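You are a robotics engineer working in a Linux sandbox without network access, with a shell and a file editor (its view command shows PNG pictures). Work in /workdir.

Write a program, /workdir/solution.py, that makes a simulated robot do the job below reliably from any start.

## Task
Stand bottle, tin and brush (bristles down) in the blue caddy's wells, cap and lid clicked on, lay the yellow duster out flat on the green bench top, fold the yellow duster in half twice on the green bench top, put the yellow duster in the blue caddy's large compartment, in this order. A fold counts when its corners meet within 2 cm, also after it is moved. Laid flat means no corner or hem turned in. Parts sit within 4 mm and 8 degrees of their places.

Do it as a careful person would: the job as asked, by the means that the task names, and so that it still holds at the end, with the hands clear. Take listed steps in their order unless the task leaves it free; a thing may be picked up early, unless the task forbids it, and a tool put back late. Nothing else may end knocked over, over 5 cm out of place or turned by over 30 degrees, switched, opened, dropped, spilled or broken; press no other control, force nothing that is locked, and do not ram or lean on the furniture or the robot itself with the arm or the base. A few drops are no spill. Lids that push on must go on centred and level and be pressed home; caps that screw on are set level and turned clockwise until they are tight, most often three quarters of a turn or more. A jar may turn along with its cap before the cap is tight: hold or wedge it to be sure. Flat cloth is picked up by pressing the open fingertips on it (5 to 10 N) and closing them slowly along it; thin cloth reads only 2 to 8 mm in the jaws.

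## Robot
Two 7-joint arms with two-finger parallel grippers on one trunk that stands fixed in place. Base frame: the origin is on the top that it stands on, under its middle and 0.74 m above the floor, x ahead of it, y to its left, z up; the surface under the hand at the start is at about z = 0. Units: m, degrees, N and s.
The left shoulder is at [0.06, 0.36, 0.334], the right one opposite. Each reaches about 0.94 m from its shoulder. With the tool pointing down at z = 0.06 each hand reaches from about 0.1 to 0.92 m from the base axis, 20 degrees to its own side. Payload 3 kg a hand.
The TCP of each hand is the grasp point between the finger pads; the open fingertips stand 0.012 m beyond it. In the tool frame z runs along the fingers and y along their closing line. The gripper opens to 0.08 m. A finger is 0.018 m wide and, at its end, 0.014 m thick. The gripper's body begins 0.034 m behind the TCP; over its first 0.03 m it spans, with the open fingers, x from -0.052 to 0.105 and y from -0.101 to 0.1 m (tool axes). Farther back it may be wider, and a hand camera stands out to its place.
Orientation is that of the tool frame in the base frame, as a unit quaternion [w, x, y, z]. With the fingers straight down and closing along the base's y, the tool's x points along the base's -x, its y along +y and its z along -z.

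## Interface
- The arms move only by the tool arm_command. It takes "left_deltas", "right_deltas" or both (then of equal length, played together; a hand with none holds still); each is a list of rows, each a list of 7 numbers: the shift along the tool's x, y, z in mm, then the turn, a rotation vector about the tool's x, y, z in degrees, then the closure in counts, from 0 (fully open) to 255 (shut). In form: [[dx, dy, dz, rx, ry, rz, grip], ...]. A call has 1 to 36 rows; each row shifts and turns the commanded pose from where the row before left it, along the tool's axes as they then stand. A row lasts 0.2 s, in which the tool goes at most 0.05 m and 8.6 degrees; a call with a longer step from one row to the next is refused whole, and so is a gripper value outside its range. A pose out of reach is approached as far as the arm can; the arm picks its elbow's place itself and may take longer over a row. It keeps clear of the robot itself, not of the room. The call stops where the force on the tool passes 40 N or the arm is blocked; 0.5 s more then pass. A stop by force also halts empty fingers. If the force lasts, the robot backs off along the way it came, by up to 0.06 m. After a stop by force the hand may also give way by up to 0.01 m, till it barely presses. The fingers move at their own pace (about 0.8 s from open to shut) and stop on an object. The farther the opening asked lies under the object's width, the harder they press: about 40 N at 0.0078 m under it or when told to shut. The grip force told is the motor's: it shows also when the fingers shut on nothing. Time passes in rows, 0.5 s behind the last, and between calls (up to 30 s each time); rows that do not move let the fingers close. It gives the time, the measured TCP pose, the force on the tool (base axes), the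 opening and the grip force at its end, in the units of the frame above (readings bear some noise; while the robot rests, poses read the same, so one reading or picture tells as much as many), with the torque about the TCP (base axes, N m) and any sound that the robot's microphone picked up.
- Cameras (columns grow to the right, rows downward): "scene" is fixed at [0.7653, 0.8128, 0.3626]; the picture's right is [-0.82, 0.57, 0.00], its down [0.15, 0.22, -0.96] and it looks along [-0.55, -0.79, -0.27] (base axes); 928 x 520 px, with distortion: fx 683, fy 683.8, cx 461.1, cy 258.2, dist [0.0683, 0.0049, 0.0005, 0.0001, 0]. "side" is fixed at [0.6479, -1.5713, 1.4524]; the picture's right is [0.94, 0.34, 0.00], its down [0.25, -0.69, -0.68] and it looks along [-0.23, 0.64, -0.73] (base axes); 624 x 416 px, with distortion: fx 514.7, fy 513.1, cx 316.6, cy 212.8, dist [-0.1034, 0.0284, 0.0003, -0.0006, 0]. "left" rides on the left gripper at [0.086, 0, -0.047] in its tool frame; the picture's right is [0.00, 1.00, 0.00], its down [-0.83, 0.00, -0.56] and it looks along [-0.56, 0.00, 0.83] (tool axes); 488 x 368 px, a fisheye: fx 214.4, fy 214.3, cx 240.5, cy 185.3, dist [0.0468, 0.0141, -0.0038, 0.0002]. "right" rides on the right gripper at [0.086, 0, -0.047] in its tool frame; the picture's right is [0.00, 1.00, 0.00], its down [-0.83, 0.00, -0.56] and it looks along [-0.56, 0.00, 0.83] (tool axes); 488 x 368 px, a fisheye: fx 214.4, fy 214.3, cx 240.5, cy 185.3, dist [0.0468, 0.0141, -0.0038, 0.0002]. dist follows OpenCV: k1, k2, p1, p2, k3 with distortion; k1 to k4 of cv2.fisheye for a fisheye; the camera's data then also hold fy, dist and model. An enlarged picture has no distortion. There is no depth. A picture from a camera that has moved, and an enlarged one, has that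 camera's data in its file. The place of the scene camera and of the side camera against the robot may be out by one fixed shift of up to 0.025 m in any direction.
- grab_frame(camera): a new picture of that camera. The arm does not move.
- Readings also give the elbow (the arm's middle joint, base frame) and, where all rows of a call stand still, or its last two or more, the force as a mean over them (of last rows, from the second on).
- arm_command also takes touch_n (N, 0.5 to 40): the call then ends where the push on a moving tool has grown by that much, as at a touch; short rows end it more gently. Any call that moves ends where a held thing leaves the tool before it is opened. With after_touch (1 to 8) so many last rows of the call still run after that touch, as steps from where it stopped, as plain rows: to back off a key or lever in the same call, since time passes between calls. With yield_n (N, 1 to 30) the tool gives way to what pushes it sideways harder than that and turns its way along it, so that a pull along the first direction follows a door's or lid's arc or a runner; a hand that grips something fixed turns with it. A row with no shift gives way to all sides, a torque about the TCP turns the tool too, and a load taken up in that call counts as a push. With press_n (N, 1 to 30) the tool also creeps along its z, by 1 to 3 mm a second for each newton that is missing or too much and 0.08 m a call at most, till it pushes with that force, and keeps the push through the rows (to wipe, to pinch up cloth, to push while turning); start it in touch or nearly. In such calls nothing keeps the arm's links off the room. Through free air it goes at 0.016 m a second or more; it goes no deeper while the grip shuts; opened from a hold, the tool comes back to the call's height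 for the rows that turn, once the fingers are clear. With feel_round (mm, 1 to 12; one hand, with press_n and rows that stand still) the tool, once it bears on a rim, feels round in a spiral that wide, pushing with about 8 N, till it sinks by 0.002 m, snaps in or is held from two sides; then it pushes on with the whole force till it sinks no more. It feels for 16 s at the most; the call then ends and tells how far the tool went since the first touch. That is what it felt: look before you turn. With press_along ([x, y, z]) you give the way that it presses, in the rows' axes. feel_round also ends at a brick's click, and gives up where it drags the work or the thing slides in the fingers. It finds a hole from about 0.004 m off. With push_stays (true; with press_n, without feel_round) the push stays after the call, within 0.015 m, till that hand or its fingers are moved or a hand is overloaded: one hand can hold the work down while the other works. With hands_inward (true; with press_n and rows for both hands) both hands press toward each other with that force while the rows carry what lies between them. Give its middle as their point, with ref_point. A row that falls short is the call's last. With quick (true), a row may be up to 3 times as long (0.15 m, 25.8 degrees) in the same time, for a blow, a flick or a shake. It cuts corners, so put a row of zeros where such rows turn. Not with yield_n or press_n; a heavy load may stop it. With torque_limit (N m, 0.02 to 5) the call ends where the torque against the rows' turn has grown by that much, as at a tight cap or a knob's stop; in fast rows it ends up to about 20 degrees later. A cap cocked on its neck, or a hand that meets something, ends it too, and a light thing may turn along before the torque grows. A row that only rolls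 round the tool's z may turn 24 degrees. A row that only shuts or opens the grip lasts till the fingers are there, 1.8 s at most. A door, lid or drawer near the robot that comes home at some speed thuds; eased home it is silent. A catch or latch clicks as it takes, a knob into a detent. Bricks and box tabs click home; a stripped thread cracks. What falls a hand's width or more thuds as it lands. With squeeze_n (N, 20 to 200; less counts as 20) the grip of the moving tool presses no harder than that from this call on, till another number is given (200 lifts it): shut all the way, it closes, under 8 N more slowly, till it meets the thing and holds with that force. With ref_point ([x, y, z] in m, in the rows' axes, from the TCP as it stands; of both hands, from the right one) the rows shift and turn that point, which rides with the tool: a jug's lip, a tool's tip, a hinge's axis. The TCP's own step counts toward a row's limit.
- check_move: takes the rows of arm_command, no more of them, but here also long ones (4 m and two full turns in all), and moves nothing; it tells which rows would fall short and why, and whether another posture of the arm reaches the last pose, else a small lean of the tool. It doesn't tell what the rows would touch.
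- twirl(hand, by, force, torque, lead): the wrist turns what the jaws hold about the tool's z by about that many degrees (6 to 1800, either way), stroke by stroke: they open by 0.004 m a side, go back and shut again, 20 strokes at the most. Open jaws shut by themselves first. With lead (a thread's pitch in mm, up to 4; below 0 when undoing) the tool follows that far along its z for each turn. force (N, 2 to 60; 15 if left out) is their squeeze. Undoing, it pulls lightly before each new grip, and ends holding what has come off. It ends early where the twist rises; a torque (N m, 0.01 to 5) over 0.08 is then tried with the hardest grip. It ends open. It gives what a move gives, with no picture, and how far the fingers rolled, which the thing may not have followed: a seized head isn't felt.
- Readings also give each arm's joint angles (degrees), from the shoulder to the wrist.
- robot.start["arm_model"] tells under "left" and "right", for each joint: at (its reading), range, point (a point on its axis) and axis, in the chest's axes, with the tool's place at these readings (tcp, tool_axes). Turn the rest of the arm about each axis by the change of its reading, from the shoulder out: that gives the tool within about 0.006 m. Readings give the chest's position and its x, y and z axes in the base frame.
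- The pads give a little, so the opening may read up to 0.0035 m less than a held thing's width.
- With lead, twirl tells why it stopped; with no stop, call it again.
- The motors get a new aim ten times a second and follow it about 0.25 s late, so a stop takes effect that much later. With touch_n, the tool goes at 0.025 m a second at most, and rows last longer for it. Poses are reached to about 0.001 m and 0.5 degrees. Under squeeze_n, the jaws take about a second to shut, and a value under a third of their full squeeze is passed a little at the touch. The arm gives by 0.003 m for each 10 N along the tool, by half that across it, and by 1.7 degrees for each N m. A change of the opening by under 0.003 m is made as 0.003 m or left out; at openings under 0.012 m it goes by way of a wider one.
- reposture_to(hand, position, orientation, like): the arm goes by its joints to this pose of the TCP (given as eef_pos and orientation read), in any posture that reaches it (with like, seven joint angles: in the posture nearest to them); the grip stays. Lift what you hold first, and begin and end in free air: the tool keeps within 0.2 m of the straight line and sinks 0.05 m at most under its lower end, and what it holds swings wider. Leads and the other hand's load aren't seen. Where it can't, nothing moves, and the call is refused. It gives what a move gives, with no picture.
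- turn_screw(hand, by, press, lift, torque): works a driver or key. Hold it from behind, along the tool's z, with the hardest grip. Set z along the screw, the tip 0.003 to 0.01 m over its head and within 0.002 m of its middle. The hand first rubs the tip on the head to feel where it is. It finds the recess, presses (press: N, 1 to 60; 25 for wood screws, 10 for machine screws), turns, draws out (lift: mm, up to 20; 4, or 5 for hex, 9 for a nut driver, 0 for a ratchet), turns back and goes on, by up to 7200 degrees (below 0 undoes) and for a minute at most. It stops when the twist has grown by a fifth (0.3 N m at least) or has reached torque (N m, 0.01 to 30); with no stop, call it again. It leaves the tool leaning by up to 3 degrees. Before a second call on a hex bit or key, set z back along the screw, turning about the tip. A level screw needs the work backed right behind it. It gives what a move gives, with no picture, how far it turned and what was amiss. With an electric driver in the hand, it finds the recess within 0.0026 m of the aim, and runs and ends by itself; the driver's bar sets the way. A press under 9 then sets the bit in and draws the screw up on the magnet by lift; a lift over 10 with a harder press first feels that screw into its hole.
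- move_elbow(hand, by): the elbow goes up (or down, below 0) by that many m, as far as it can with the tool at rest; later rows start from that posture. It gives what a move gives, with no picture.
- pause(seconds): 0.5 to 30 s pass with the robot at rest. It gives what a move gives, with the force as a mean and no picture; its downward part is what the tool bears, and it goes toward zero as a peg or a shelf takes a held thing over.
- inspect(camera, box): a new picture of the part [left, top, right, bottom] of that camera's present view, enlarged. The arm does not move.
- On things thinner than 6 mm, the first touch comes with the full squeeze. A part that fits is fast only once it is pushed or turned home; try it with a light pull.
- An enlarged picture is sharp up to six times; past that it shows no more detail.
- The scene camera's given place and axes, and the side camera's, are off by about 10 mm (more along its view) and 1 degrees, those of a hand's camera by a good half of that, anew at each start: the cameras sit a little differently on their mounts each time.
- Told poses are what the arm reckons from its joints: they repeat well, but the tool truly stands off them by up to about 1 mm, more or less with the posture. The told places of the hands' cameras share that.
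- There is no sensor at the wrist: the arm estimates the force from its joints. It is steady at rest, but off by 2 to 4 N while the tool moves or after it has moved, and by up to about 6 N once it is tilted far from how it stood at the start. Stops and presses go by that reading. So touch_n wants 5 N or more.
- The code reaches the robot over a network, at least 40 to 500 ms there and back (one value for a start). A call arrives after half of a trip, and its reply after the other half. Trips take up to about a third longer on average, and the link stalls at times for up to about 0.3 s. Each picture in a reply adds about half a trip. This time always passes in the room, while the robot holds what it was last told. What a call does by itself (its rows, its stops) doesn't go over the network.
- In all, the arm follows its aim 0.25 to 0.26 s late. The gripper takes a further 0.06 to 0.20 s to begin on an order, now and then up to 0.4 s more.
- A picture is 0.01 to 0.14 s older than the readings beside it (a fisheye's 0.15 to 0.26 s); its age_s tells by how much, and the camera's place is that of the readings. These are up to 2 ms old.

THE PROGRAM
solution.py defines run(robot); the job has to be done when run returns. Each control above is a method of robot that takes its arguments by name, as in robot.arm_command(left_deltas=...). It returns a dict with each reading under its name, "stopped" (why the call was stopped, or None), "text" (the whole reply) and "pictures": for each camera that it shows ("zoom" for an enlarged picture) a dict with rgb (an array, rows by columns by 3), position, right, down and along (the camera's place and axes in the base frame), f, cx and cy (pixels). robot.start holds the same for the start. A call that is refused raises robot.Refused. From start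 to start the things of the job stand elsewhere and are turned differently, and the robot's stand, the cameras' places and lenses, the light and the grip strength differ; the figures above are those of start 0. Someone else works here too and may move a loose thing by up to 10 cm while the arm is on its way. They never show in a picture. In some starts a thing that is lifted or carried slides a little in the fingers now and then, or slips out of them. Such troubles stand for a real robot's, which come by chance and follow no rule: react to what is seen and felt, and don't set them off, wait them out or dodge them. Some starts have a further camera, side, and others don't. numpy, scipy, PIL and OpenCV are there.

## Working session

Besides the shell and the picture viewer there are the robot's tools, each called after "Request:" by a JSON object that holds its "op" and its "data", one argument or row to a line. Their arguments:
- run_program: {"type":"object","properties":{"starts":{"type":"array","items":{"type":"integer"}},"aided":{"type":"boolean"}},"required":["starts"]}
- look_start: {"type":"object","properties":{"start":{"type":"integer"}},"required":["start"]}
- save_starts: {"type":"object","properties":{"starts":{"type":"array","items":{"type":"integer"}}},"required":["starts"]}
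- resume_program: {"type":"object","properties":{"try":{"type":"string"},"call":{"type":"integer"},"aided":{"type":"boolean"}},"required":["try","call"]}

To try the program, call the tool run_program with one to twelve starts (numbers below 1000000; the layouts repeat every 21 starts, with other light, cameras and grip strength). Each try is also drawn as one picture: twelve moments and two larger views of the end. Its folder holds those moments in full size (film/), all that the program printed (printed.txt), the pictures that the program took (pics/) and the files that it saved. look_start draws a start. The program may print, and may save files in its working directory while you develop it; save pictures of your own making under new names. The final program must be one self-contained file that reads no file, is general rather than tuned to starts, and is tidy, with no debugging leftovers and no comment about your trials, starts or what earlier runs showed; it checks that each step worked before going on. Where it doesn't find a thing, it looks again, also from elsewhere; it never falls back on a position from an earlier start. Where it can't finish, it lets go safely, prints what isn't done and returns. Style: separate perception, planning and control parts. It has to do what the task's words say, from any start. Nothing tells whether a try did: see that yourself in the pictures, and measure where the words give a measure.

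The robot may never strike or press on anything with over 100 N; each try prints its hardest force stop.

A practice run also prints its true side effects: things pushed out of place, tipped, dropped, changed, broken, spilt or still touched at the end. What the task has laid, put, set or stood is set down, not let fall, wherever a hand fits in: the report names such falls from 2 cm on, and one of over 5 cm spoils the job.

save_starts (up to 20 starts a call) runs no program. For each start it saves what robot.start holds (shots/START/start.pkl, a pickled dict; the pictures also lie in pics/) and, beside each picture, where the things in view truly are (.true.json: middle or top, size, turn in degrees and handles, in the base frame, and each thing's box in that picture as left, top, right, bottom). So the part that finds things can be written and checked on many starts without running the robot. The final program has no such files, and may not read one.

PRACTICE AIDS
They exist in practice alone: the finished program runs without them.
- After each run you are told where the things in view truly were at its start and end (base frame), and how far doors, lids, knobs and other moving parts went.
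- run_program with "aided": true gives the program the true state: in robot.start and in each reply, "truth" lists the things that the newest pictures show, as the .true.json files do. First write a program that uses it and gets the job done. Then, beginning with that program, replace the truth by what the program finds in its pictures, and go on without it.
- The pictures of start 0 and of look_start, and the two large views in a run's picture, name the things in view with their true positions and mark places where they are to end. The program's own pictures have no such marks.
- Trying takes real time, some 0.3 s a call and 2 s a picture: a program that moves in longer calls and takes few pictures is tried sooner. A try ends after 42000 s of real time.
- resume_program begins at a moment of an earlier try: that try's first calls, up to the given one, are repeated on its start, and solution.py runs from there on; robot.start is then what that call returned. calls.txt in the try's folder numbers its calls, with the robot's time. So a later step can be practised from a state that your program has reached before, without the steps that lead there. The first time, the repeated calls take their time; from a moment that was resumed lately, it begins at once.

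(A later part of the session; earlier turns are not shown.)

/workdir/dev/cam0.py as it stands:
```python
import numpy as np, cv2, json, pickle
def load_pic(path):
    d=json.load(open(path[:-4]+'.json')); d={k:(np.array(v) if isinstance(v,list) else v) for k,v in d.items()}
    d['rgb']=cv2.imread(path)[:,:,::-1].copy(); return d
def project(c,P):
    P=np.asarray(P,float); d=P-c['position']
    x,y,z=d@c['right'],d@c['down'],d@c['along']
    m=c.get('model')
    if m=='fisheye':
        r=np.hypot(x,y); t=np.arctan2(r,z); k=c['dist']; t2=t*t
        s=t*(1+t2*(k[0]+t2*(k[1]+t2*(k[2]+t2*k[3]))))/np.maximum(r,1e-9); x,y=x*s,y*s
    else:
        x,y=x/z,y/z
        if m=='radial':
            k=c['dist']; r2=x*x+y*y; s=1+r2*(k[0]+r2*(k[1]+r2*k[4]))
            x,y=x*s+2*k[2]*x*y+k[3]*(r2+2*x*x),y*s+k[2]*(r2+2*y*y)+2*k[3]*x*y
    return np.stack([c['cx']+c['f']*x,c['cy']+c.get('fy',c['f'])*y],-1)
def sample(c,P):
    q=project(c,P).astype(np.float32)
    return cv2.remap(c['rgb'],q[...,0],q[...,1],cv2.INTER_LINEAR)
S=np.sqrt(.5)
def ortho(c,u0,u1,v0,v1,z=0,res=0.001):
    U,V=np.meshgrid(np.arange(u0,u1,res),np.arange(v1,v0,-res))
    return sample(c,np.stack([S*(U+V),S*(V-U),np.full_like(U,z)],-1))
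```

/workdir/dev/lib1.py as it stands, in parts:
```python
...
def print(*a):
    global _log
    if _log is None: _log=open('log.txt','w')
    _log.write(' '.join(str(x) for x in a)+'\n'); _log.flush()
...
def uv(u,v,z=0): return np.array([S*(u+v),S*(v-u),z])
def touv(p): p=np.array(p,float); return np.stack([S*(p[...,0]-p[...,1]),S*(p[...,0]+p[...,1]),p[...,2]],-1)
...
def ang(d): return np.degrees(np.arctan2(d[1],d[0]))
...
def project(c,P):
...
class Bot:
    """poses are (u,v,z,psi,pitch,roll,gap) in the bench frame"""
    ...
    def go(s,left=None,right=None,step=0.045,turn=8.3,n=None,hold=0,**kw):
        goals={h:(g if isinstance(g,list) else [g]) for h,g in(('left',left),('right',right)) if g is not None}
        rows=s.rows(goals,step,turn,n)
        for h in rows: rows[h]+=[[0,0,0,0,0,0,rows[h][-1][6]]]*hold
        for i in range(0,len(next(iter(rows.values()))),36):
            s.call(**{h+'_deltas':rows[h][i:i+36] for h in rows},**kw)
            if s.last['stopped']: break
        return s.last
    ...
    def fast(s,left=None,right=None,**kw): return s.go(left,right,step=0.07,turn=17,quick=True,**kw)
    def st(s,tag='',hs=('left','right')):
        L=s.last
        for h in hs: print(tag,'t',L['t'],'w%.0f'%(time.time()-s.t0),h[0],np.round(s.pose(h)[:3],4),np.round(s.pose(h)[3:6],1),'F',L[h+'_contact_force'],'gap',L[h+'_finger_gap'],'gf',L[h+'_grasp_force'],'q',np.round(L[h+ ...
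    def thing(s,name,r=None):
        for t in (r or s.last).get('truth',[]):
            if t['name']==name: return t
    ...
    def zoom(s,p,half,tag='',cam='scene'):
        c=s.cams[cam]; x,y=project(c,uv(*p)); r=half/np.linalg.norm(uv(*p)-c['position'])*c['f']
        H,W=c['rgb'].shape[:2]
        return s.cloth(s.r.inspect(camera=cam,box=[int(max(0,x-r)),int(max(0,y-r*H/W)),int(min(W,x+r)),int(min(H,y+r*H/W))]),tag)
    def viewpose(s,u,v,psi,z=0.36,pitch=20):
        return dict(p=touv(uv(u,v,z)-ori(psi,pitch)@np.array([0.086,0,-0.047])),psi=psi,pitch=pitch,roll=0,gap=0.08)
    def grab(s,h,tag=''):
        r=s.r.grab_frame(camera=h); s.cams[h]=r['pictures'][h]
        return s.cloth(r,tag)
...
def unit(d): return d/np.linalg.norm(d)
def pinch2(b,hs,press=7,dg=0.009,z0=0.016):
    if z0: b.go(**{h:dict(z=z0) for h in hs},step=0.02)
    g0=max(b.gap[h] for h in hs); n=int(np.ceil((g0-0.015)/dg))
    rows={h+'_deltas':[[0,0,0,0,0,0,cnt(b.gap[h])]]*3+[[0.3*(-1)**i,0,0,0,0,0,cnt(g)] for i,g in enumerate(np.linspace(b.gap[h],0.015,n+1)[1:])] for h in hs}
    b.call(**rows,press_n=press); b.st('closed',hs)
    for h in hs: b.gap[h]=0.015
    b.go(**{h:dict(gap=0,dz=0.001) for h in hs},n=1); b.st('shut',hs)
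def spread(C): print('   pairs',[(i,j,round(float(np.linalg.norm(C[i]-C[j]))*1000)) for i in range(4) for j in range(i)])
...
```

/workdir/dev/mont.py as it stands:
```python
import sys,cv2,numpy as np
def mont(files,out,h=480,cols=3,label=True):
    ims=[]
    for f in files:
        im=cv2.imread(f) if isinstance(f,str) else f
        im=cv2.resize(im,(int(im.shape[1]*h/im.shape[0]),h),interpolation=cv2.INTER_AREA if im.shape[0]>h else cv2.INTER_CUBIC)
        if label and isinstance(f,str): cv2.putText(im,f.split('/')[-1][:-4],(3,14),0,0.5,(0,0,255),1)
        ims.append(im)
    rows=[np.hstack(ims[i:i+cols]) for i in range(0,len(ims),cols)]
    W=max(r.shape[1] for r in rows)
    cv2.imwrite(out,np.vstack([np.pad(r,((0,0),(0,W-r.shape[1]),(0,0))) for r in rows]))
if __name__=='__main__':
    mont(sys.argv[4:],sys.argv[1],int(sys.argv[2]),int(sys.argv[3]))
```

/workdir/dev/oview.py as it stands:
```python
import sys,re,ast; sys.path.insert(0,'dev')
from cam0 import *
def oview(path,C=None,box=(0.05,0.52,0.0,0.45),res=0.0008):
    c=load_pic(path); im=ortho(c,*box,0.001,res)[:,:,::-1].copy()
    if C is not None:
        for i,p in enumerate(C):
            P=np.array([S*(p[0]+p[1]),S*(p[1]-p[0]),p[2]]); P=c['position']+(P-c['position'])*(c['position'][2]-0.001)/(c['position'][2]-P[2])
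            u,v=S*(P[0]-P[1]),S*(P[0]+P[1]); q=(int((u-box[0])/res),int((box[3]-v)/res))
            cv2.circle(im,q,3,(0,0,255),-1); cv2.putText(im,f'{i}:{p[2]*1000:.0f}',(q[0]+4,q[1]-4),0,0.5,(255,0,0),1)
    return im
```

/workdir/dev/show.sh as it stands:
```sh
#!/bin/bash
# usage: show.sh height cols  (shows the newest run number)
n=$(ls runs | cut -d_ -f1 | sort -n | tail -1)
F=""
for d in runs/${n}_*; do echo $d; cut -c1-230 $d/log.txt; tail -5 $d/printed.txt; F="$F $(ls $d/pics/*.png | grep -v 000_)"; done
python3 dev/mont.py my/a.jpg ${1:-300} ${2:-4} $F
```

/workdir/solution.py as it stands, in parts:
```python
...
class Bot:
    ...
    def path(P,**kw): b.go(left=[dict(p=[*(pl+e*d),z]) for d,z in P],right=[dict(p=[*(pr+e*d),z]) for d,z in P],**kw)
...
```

View /workdir/my/a.jpg

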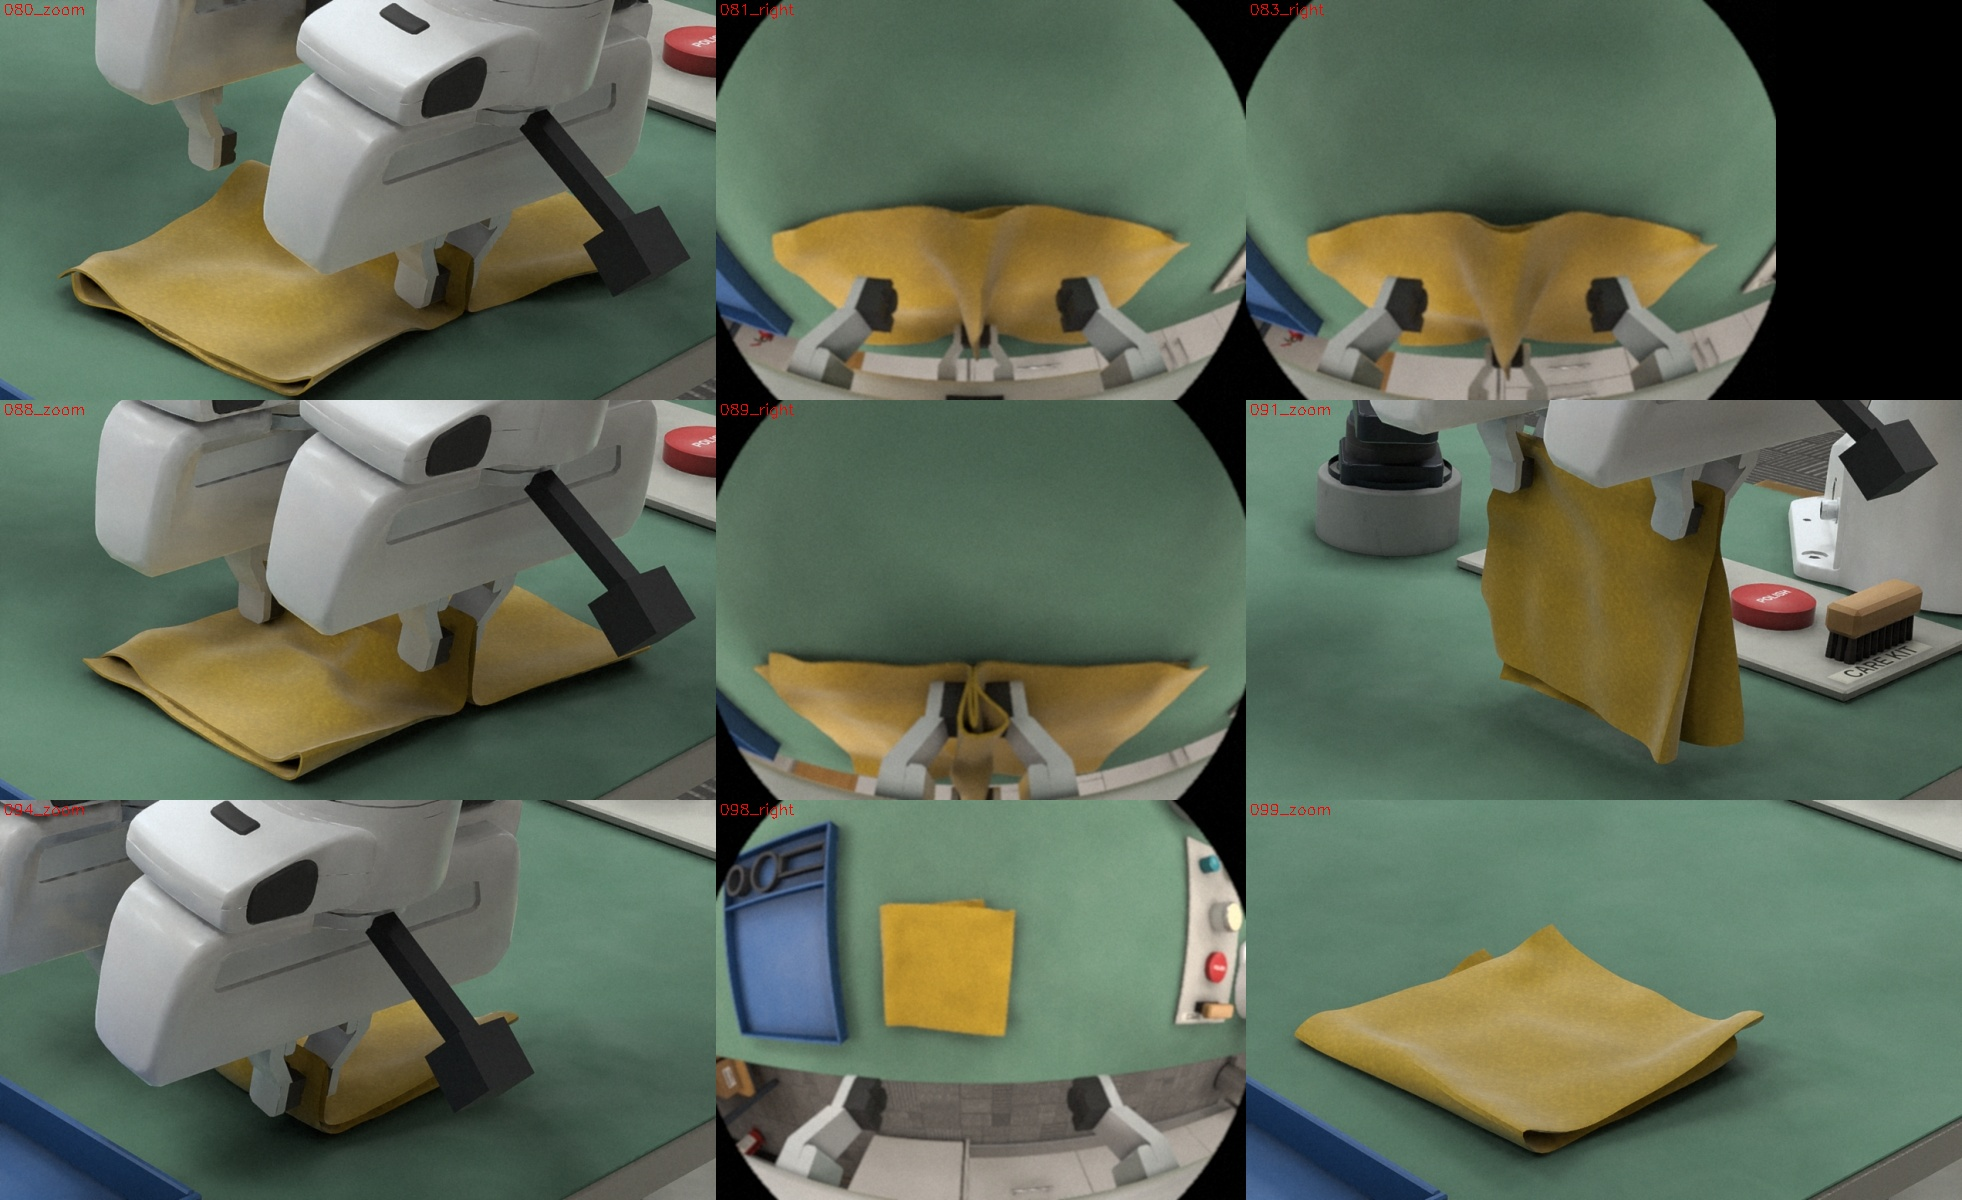

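```bash
cd /workdir; tail -4 runs/021_start1/calls.txt
cat dev/lib1.py > solution.py; cat >> solution.py <<'EOF'
def run(robot):
    b=Bot(robot)
    r=robot.grab_frame(camera='right'); K=touv(b.thing('yellow duster',r)['corners']); print(K)
    K=K[np.argsort(-K[:,0])][:2,:2]; K=K[np.argsort(K[:,1])]
    f=unit(K[1]-K[0]); e=np.array([f[1],-f[0]]); p=K[0]+0.055*f-0.010*e
    b.go(right=dict(p=[*p,0.05],psi=ang(f),pitch=0,gap=0.04)); b.st()
    b.go(right=dict(z=0.02)); b.zoom([0.38,0.3,0.02],0.12,'above')
    pinch2(b,['right'],press=7,z0=None); spread(b.zoom([0.38,0.3,0.02],0.12,'shut')); b.grab('right')
    b.go(right=[dict(z=0.06,du=-0.01),dict(z=0.17,du=-0.03),dict(p=[0.47,0.265,0.165],psi=90)],step=0.03,hold=2); b.st('hang',['right'])
    spread(b.zoom([0.47,0.28,0.08],0.2,'hang'))
    b.go(right=[dict(u=u,z=z) for u,z in((0.49,0.135),(0.56,0.12),(0.66,0.04),(0.68,0.026))],step=0.02); b.st('laid',['right'])
    spread(b.zoom([0.62,0.28,0.02],0.17,'laid'))
    b.go(right=[dict(gap=0.03,du=0.008),dict(dz=0.1)])
    b.go(right=b.viewpose(0.62,0.26,90,z=0.28),hold=2)
    b.grab('right','flat'); spread(b.zoom([0.62,0.28,0.02],0.17,'flat')); b.st()
EOF
```

```text
74 122.0 s arm_command
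75 123.7 s arm_command
76 123.8 s grab_frame
77 123.8 s inspect
```

Request:
{"op": "resume_program", "data": {
  "try": "021_start1",
  "call": 75,
  "aided": true
}}

```text
start 1: the program ran to its end; ended at 139 s after 16 calls; force stops 0; side effects: none; picture: runs/022_start1/film.png
truly, at the start (base frame, m): spray bottle middle [0.016, 0.139, 0.051], turned 134.0 degrees; polish tin middle [0.102, 0.173, 0.025], turned 134.0 degrees; grille brush middle [0.207, 0.274, 0.025], turned 134.0 degrees; teal cap middle [0.073, 0.095, 0.02], turned 134.0 degrees; red lid middle [0.16, 0.228, 0.014], turned 134.0 degrees; yellow duster middle [0.354, -0.015, 0.019], its own corners [[0.332, -0.123, 0.001], [0.287, -0.022, 0.001], [0.302, -0.011, 0.013], [0.46, -0.025, 0.001]], 25% lying open; green bench top top [0.247, -0.177, 0.0], turned 135.0 degrees; blue caddy's large compartment top [0.636, -0.24, 0.004], turned 135.0 degrees; blue caddy middle [0.608, -0.269, 0.013], turned 135.0 degrees
truly, at the end (base frame, m): spray bottle middle [0.016, 0.139, 0.051], turned 134.0 degrees; polish tin middle [0.102, 0.173, 0.025], turned 134.0 degrees; grille brush middle [0.207, 0.274, 0.025], turned 134.0 degrees; teal cap middle [0.073, 0.095, 0.02], turned 134.0 degrees; red lid middle [0.16, 0.228, 0.014], turned 134.0 degrees; yellow duster middle [0.635, -0.242, 0.008], its own corners [[0.537, -0.24, 0.005], [0.542, -0.247, 0.006], [0.535, -0.243, 0.021], [0.538, -0.238, 0.008]], 26% lying open; green bench top top [0.247, -0.177, 0.0], turned 135.0 degrees; blue caddy's large compartment top [0.636, -0.24, 0.004], turned 135.0 degrees; blue caddy middle [0.608, -0.269, 0.013], turned 135.0 degrees; care kit board middle [0.124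, 0.194, 0.004], turned 134.0 degrees
```

```bash
cd /workdir; bash dev/show.sh 400 3
```

```text
runs/022_start1
[[0.4462 0.2143 0.002 ]
 [0.4434 0.3585 0.015 ]
 [0.2991 0.367  0.026 ]
 [0.2892 0.2256 0.019 ]]
 t 125.4 w9 l [0.1003 0.5215 0.2498] [-94.6  -9.7  -0.2] F [0.8, 1.2, 1.7] gap 0.0403 gf 0.1 q [-112   36  119  149  -27   60 -110]
 t 125.4 w9 r [0.4355 0.2688 0.0506] [91.2 -0.  -0.1] F [2.0, 1.0, -0.7] gap 0.0401 gf 0.0 q [ 42  24 -12 136  14  21 -27]
above cloth [[0.291, 0.226, 0.001], [0.323, 0.213, 0.011], [0.289, 0.226, 0.019], [0.289, 0.23, 0.003]] {'top_z': 0.026, 'lies_open': 0.27}
closed t 128.2 w56 r [0.4356 0.2705 0.0154] [91.4 -0.1  0. ] F [1.3, -1.4, 6.2] gap 0.0144 gf 2.2 q [ 40  30  -9 134  16  17 -29]
shut t 129.4 w77 r [0.4358 0.2706 0.0158] [91.4 -0.1 -0.2] F [2.4, -1.3, 4.1] gap 0.0038 gf 32.0 q [ 40  30  -9 134  16  17 -29]
shut cloth [[0.303, 0.223, 0.001], [0.33, 0.211, 0.008], [0.306, 0.221, 0.019], [0.302, 0.227, 0.003]] {'top_z': 0.028, 'lies_open': 0.25}
   pairs [(1, 0, 31), (2, 0, 18), (2, 1, 28), (3, 0, 4), (3, 1, 33), (3, 2, 17)]
 cloth [[0.303, 0.223, 0.001], [0.33, 0.211, 0.008], [0.306, 0.221, 0.019], [0.302, 0.227, 0.003]] {'top_z': 0.028, 'lies_open': 0.25}
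hang t 132.4 w119 r [0.4685 0.2638 0.1627] [89.7 -0.4  0. ] F [-0.4, -0.2, 0.2] gap 0.0038 gf 31.8 q [ 43   9 -18 136   5  35 -23]
hang cloth [[0.479, 0.205, 0.017], [0.48, 0.213, 0.022], [0.448, 0.197, 0.027], [0.47, 0.211, 0.019]] {'top_z': 0.163, 'lies_open': 0.08}
   pairs [(1, 0, 9), (2, 0, 34), (2, 1, 36), (3, 0, 11), (3, 1, 10), (3, 2, 28)]
laid t 136.0 w158 r [0.6805 0.2633 0.0252] [89.8 -0.1 -0.1] F [0.7, -0.3, 2.7] gap 0.0038 gf 31.3 q [ 21  40 -14 111  19  30 -51]
laid cloth [[0.549, 0.21, 0.005], [0.558, 0.209, 0.006], [0.55, 0.206, 0.022], [0.549, 0.212, 0.008]] {'top_z': 0.026, 'lies_open': 0.25}
   pairs [(1, 0, 9), (2, 0, 17), (2, 1, 18), (3, 0, 4), (3, 1, 10), (3, 2, 15)]
flat cloth [[0.549, 0.21, 0.005], [0.558, 0.209, 0.006], [0.55, 0.206, 0.021], [0.549, 0.212, 0.008]] {'top_z': 0.021, 'lies_open': 0.26}
flat cloth [[0.549, 0.21, 0.005], [0.558, 0.209, 0.006], [0.55, 0.206, 0.021], [0.549, 0.212, 0.008]] {'top_z': 0.021, 'lies_open': 0.26}
   pairs [(1, 0, 9), (2, 0, 16), (2, 1, 17), (3, 0, 4), (3, 1, 10), (3, 2, 14)]
 t 139.2 w177 l [0.1003 0.5216 0.2498] [-94.6  -9.7  -0.2] F [0.1, 1.3, 1.2] gap 0.0403 gf 0.1 q [-112   36  119  149  -27   60 -110]
 t 139.2 w177 r [0.6208 0.3256 0.2063] [89.8 20.1  0.1] F [1.5, 0.0, 0.5] gap 0.0799 gf 0.0 q [ 34  33 -22  90   1  76 -31]
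```

View /workdir/my/a.jpg

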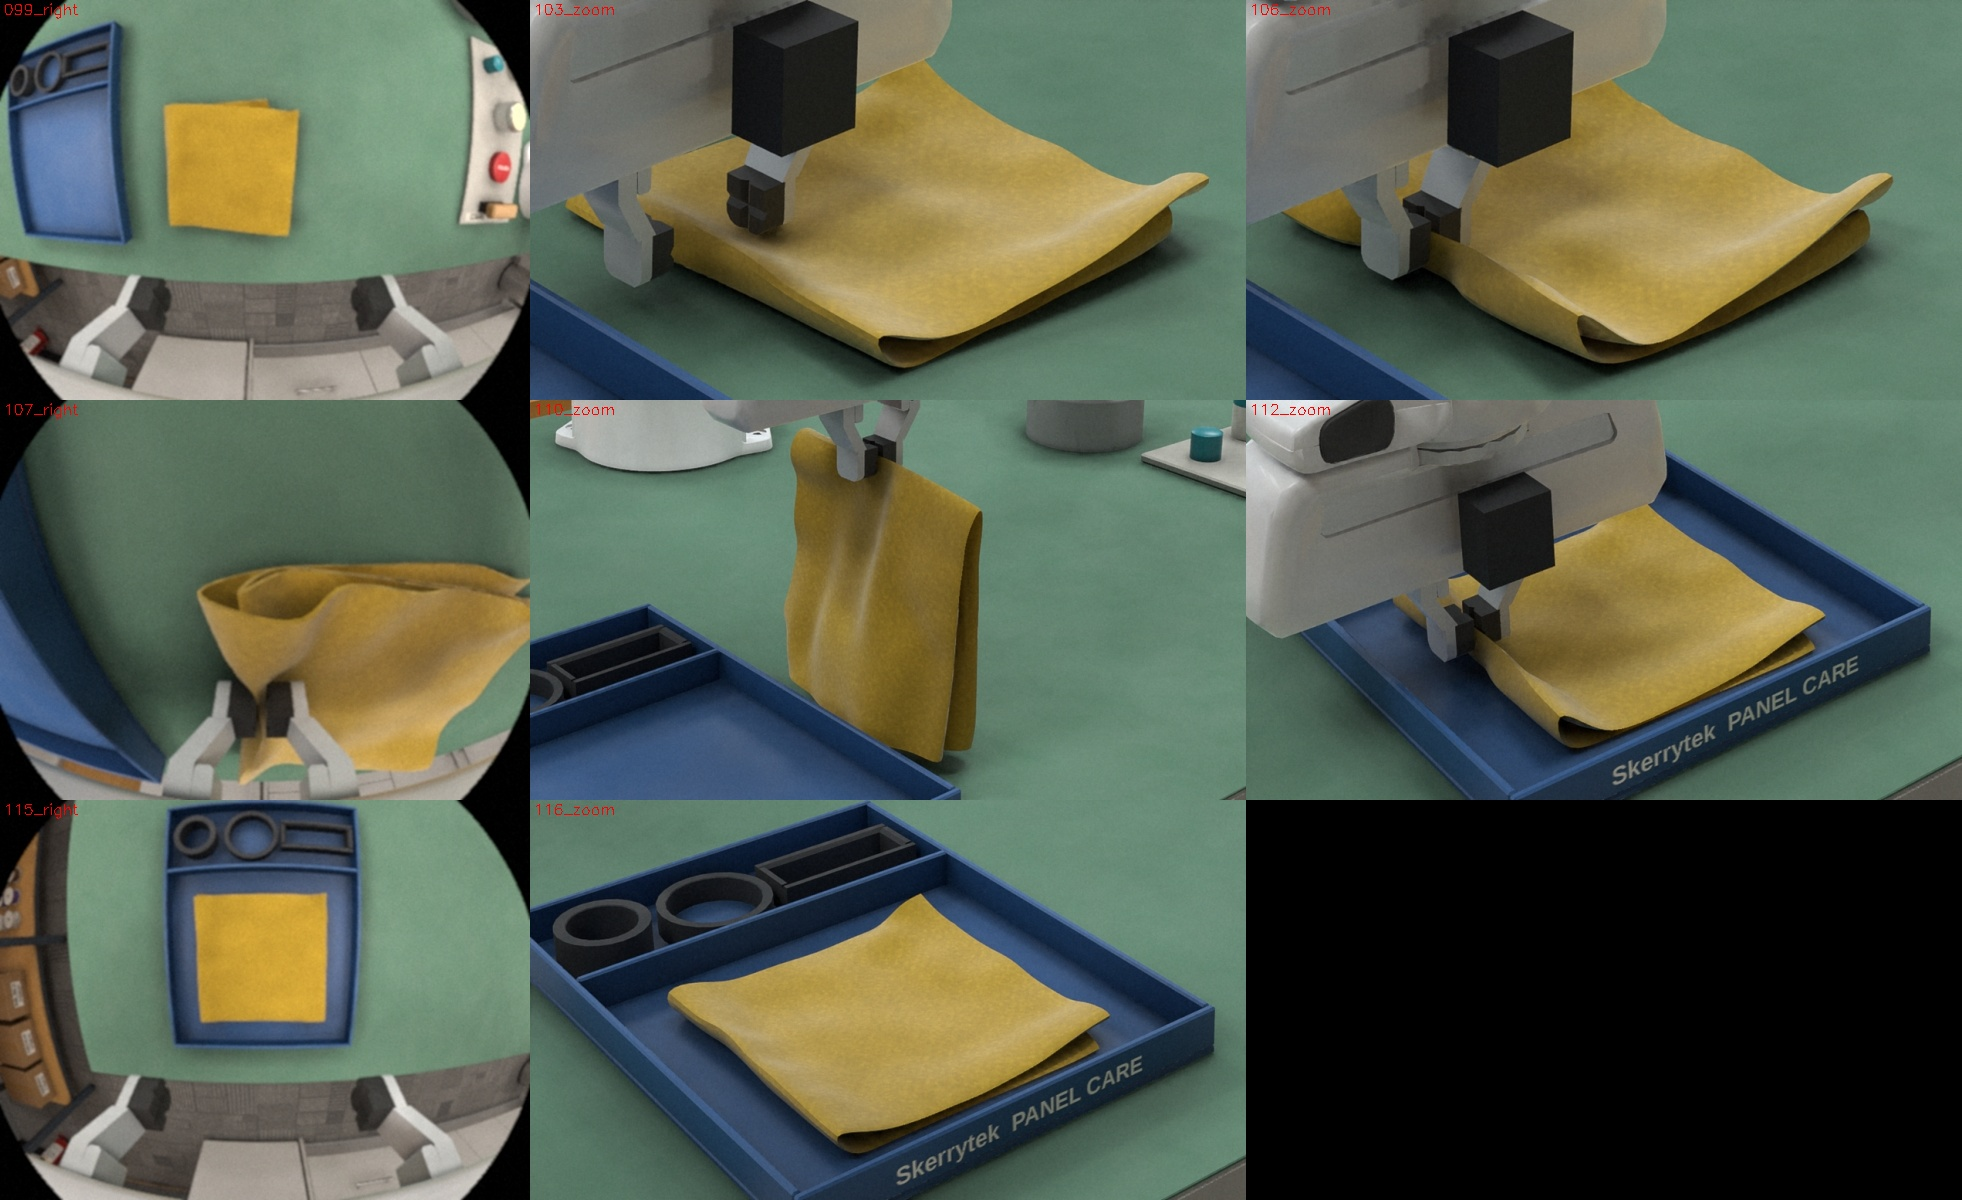

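```bash
cd /workdir
ls runs/010_start1/pics runs/010_start7/pics; sed -n '/^def run/,$p' runs/010_start1/solution.py; cut -c1-200 runs/010_start1/log.txt; python3 - <<'EOF'
import sys; sys.path.insert(0,'dev')
from oview import *
import glob
C=[(.322,.148,.001),(.218,.187,.001),(.221,.206,.013),(.343,.308,.001)]
fs=sorted(f for f in glob.glob('runs/010_start1/pics/*.png') if '000_' not in f and 'zoom' not in f)
print(fs)
ims=[oview(f,C if i==0 else None,box=(0.12,0.42,0.09,0.39),res=0.0004) for i,f in enumerate(fs[:2])]
cv2.imwrite('my/a.jpg',np.hstack(ims))
EOF
```

```text
runs/010_start1/pics:
000_left.json
000_left.png
000_right.json
000_right.png
000_scene.json
000_scene.png
000_side.json
000_side.png
009_right.json
009_right.png
016_right.json
016_right.png
018_zoom.json
018_zoom.png
020_zoom.json
020_zoom.png

runs/010_start7/pics:
000_left.json
000_left.png
000_right.json
000_right.png
000_scene.json
000_scene.png
000_side.json
000_side.png
009_right.json
009_right.png
def run(robot):
    b=Bot(robot)
    C=b.cloth(); A=C[3]
    b.fast(left=dict(p=[0.2,0.35,0.2],psi=-75,gap=0.05),right=dict(p=[0.5,0.1,0.3],psi=135))
    b.go(left=[dict(p=[*(A[:2]+dirv(195)*0.018),0.1]),dict(z=0.05)])
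    b.pinch(['left'])
    b.go(left=[dict(dz=0.03),dict(p=[0.27,0.36,0.13],psi=-60)],right=[{},b.viewpose(0.36,0.12,135,z=0.26,pitch=5)],hold=2)
    C=b.grab('right','held'); b.st()
    B=C[0]; t,bis,p=corner_near(b.cams['right'],B); print(t,bis,p)
    if b.k==1:
        b.go(right=[dict(p=[*(B[:2]+dirv(bis-15)*0.024),0.1],psi=near(bis+45,120),pitch=0,gap=0.07),dict(z=0.05)])
    else:
        psi=near(bis+90,135); sg=np.sign(dirv(psi+90)@dirv(bis))
        b.go(right=[dict(p=[*(B[:2]+dirv(bis)*0.018),0.1],psi=psi,pitch=0,roll=-5*sg,gap=0.05),dict(z=0.05)])
    b.pinch(['right'],z0=0.02)
    b.go(right=dict(dz=0.03))
    b.grab('right','lift'); b.st('lift')
    if b.last['right_finger_gap']<0.0008: return
    b.go(left=dict(p=[0.18,0.14,0.33],psi=0),right=dict(p=[0.38,0.14,0.33],psi=180,roll=0))
    b.st('up'); b.zoom([0.28,0.14,0.2],0.35,'up')
    b.go(left=dict(du=-0.015),right=dict(du=0.015),step=0.005)
    b.st('wide'); b.zoom([0.28,0.14,0.2],0.35,'wide')
 cloth [[0.322, 0.148, 0.001], [0.218, 0.187, 0.001], [0.221, 0.206, 0.013], [0.343, 0.308, 0.001]] {'top_z': 0.068, 'lies_open': 0.25}
press t 6.2 w56 l [0.3266 0.3041 0.0147] [-75.   -0.2   0.1] F [1.0, 0.1, 3.9] gap 0.0502 gf 0.0 q [ 31  34  11 126 -17  21 -64]
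shut t 9.2 w101 l [0.3267 0.3041 0.0147] [-74.9   0.2   0.1] F [0.1, 1.4, 5.2] gap 0.0024 gf 31.6 q [ 32  34  11 126 -17  21 -63]
held cloth [[0.354, 0.168, 0.03], [0.22, 0.189, 0.001], [0.23, 0.265, 0.04], [0.261, 0.375, 0.127]] {'top_z': 0.13, 'lies_open': 0.37}
 t 11.8 w138 l [0.2692 0.3614 0.1269] [-60.   -0.2  -0. ] F [0.2, 0.1, 0.5] gap 0.0024 gf 31.9 q [ 22  11  15 140  -6  29 -64]
 t 11.8 w138 r [0.3021 0.1776 0.2059] [135.2   4.8   0.1] F [1.8, 0.4, -0.8] gap 0.0799 gf 0.1 q [ 32 -14  14 154   0  43 -45]
107.10272896905235 116.9863133074482 [0.358 0.171]
press t 16.8 w184 r [0.3497 0.1914 0.0138] [161.7   0.1   0.5] F [-0.5, -2.1, 8.6] gap 0.0689 gf 0.0 q [ 33  23   2 152 -11   6 -71]
shut t 24.7 w251 r [0.3493 0.1916 0.0143] [161.8   0.    0.2] F [0.5, 0.3, 7.2] gap 0.0048 gf 4.5 q [ 32  22   3 151 -11   6 -71]
lift cloth [[0.37, 0.183, 0.029], [0.214, 0.192, 0.001], [0.232, 0.267, 0.034], [0.261, 0.375, 0.127]] {'top_z': 0.131, 'lies_open': 0.37}
lift t 26.0 w265 l [0.2694 0.3605 0.1274] [-60.   -0.2  -0. ] F [0.7, -0.4, 1.1] gap 0.0024 gf 32.1 q [ 22  11  15 140  -5  29 -64]
lift t 26.0 w265 r [0.3499 0.1904 0.0422] [161.8  -0.    0.3] F [2.3, 0.5, -0.2] gap 0.0024 gf 32.2 q [ 30  17   6 153 -10  10 -72]
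up t 28.2 w291 l [0.179  0.1406 0.3301] [-0.  -0.1 -0.1] F [2.1, 0.6, -0.9] gap 0.0024 gf 32.5 q [ 33 -26  31 141  15  62  10]
up t 28.2 w291 r [0.3796 0.1415 0.3304] [180.    0.2  -0.4] F [1.6, -0.1, -1.0] gap 0.0024 gf 32.1 q [  26  -33    6  150    3   63 -106]
up cloth [[0.402, 0.14, 0.318], [0.395, 0.107, 0.088], [0.144, 0.059, 0.079], [0.161, 0.141, 0.33]] {'top_z': 0.333, 'lies_open': 0.15}
wide t 29.5 w305 l [0.1647 0.1399 0.3298] [-0.3 -0.1 -0. ] F [2.7, -1.1, -0.2] gap 0.0024 gf 31.6 q [ 34 -28  31 144  16  62   9]
wide t 29.5 w305 r [0.394  0.1423 0.3304] [179.9  -0.1  -0.4] F [-1.5, 3.0, -1.6] gap 0.0024 gf 32.1 q [  25  -32    4  150    3   62 -107]
wide cloth [[0.416, 0.141, 0.318], [0.406, 0.122, 0.086], [0.118, 0.127, 0.065], [0.147, 0.14, 0.33]] {'top_z': 0.333, 'lies_open': 0.1}
['runs/010_start1/pics/009_right.png', 'runs/010_start1/pics/016_right.png']
```

View /workdir/my/a.jpg

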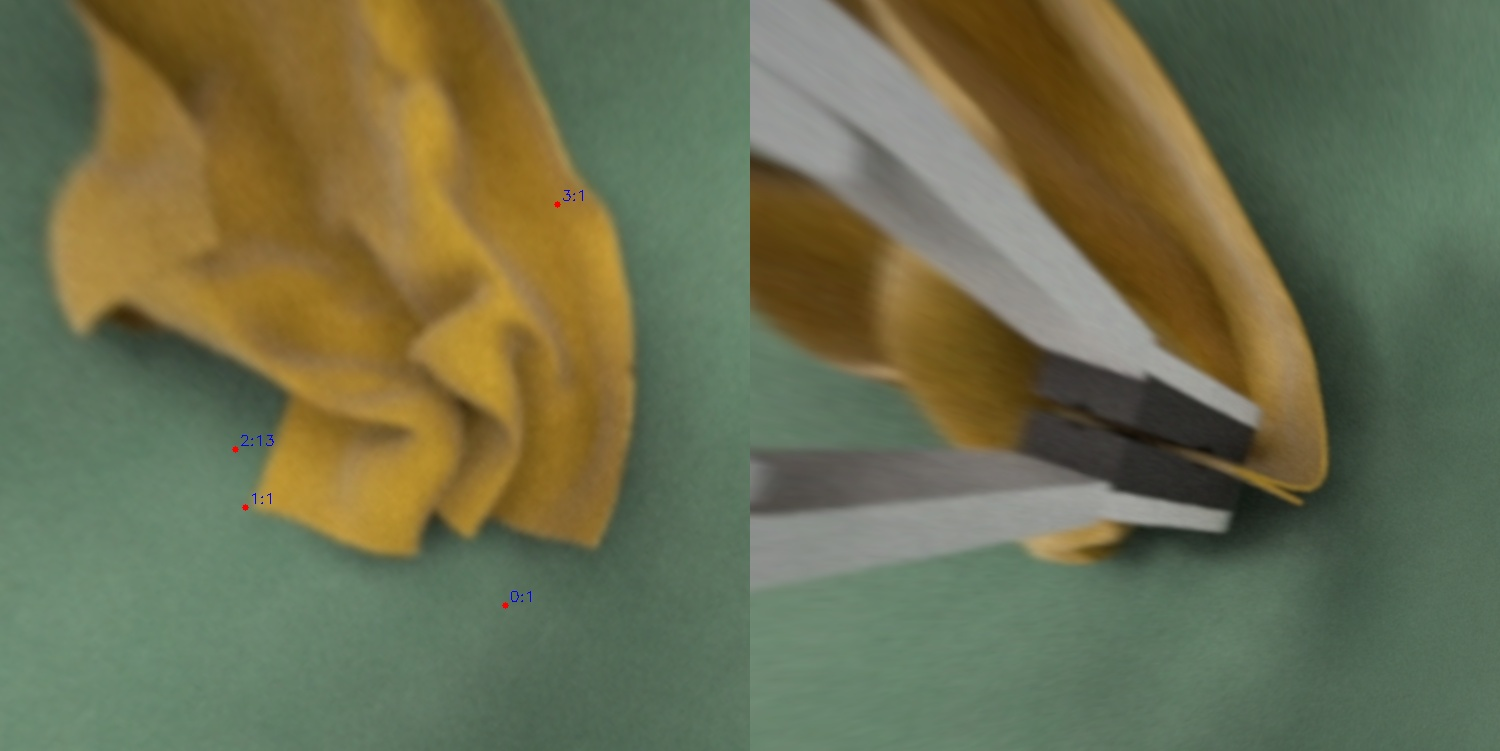

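```bash
cd /workdir; cat >> dev/lib1.py <<'EOF'
def hzoom(b,h,p,half):
    c=b.r.grab_frame(camera=h)['pictures'][h]; x,y=project(c,uv(*p)); r=half/np.linalg.norm(uv(*p)-c['position'])*c['f']
    return b.r.inspect(camera=h,box=[int(max(0,x-r)),int(max(0,y-r)),int(min(488,x+r)),int(min(368,y+r))])
EOF
cat dev/lib1.py > solution.py; cat >> solution.py <<'EOF'
def run(robot):
    b=Bot(robot); T={t['name']:t for t in robot.start['truth']}
    b.fast(left=dict(p=[-0.1,0.62,0.35],psi=-20),right=b.viewpose(0.27,0.24,135,z=0.33,pitch=15),hold=2); b.st()
    hzoom(b,'right',[0.26,0.24,0.0],0.17)
    for psi,pitch,z,u,v in((90,15,0.33,0.58,0.22),(180,0,0.28,0.72,0.22),(250,10,0.33,0.62,0.32)):
        b.fast(right=b.viewpose(u,v,psi,z=z,pitch=pitch),hold=2); b.st('caddy',['right'])
        hzoom(b,'right',[0.62,0.135,0.02],0.12)
    for u in (0.69,0.63,0.56):
        b.go(right=dict(p=[u,0.135,0.13],psi=180,pitch=0),hold=2); b.st('well',['right'])
        hzoom(b,'right',[u,0.135,0.02],0.05)
    b.fast(right=b.viewpose(0.33,0.24,180,z=0.33,pitch=20),hold=2)
    hzoom(b,'right',[0.26,0.24,0.0],0.17)
    b.go(right=dict(p=[0.06,0.25,0.2],psi=180,pitch=0),hold=2); b.st('board',['right'])
    hzoom(b,'right',[-0.03,0.25,0.02],0.17)
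    for n in ('spray bottle','teal cap','polish tin','red lid','grille brush'):
        p=touv(T[n]['centre'])
        b.go(right=dict(p=[p[0],p[1],0.15]),hold=2); b.st(n,['right'])
        hzoom(b,'right',p,0.06)
EOF
```

```text
(no output)
```

Request:
{"op": "run_program", "data": {
  "starts": [0,4],
  "aided": true
}}

```text
start 0: the program ran to its end; ended at 39 s after 42 calls; force stops 0; side effects: none; picture: runs/023_start0/film.png
truly, at the start (base frame, m): spray bottle middle [0.041, 0.16, 0.051], turned 134.0 degrees; polish tin middle [0.127, 0.194, 0.025], turned 134.0 degrees; grille brush middle [0.231, 0.296, 0.025], turned 134.0 degrees; teal cap middle [0.098, 0.116, 0.02], turned 134.0 degrees; red lid middle [0.184, 0.25, 0.014], turned 134.0 degrees; yellow duster middle [0.354, -0.015, 0.019], its own corners [[0.332, -0.123, 0.001], [0.287, -0.022, 0.001], [0.302, -0.011, 0.013], [0.46, -0.025, 0.001]], 25% lying open; green bench top top [0.248, -0.177, 0.0], turned 135.0 degrees; blue caddy's large compartment top [0.636, -0.24, 0.004], turned 135.0 degrees; blue caddy middle [0.608, -0.269, 0.013], turned 135.0 degrees
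truly, at the end (base frame, m): spray bottle middle [0.041, 0.16, 0.051], turned 134.0 degrees; polish tin middle [0.127, 0.194, 0.025], turned 134.0 degrees; grille brush middle [0.231, 0.296, 0.025], turned 134.0 degrees; teal cap middle [0.098, 0.116, 0.02], turned 134.0 degrees; red lid middle [0.184, 0.25, 0.014], turned 134.0 degrees; yellow duster middle [0.354, -0.015, 0.019], its own corners [[0.332, -0.123, 0.001], [0.287, -0.022, 0.001], [0.302, -0.011, 0.013], [0.46, -0.025, 0.001]], 25% lying open; green bench top top [0.248, -0.177, 0.0], turned 135.0 degrees; blue caddy's large compartment top [0.636, -0.24, 0.004], turned 135.0 degrees; care kit board middle [0.148, 0.215, 0.004], turned 134.0 degrees; brown postal box inner wall middle [0.068, 0.231, -0.193], turned to 0.0 degrees (shut 90.0, open 0.0); thumb nut middle [0.211, 0.098, -0.179], turned 135.0 degrees; brown postal box wall top middle [0.049, 0.212, -0.193], turned to -0.0 degrees (shut 90.0, open 0.0); brown postal box left front ear middle [0.113, 0.112, -0.193], turned to -0.0 degrees (shut 90.0, open 0.0); brown postal box front wall middle [0.03, 0.193, -0.193], turned to -0.0 degrees (shut 90.0, open 0.0); end block middle [0.237, 0.029, -0.177], turned 135.0 degrees; brown postal box right front ear middle [-0.051, 0.276, -0.193], turned to -0.0 degrees (shut 90.0, open 0.0)
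truly, parts that move: brown postal box left front ear turns from 90 (shut) to 0 (open) degrees: -0 at the start, -0 to -0 on the way, -0 at the end; brown postal box inner wall turns from 90 (shut) to 0 (open) degrees: 0 at the start, 0 to 0 on the way, 0 at the end; brown postal box wall top turns from 90 (shut) to 0 (open) degrees: -0 at the start, -0 to -0 on the way, -0 at the end; brown postal box front wall turns from 90 (shut) to 0 (open) degrees: -0 at the start, -0 to -0 on the way, -0 at the end; brown postal box right front ear turns from 90 (shut) to 0 (open) degrees: -0 at the start, -0 to -0 on the way, -0 at the end

start 4: the program ran to its end; ended at 33 s after 42 calls; force stops 0; side effects: none; picture: runs/023_start4/film.png
truly, at the start (base frame, m): spray bottle middle [0.025, 0.18, 0.051], turned 133.0 degrees; polish tin middle [0.111, 0.212, 0.025], turned 133.0 degrees; grille brush middle [0.219, 0.311, 0.025], turned 133.0 degrees; teal cap middle [0.081, 0.135, 0.02], turned 133.0 degrees; red lid middle [0.17, 0.267, 0.014], turned 133.0 degrees; yellow duster middle [0.354, -0.015, 0.019], its own corners [[0.332, -0.123, 0.001], [0.287, -0.022, 0.001], [0.302, -0.011, 0.013], [0.46, -0.025, 0.001]], 25% lying open; green bench top top [0.248, -0.177, 0.0], turned 135.0 degrees; blue caddy's large compartment top [0.636, -0.24, 0.004], turned 135.0 degrees; blue caddy middle [0.608, -0.269, 0.013], turned 135.0 degrees
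truly, at the end (base frame, m): spray bottle middle [0.025, 0.18, 0.051], turned 133.0 degrees; polish tin middle [0.111, 0.212, 0.025], turned 133.0 degrees; grille brush middle [0.219, 0.311, 0.025], turned 133.0 degrees; teal cap middle [0.081, 0.135, 0.02], turned 133.0 degrees; red lid middle [0.17, 0.267, 0.014], turned 133.0 degrees; yellow duster middle [0.354, -0.015, 0.019], its own corners [[0.332, -0.123, 0.001], [0.287, -0.022, 0.001], [0.302, -0.011, 0.013], [0.46, -0.025, 0.001]], 25% lying open; green bench top top [0.248, -0.177, 0.0], turned 135.0 degrees; blue caddy's large compartment top [0.636, -0.24, 0.004], turned 135.0 degrees; care kit board middle [0.133, 0.233, 0.004], turned 133.0 degrees
```

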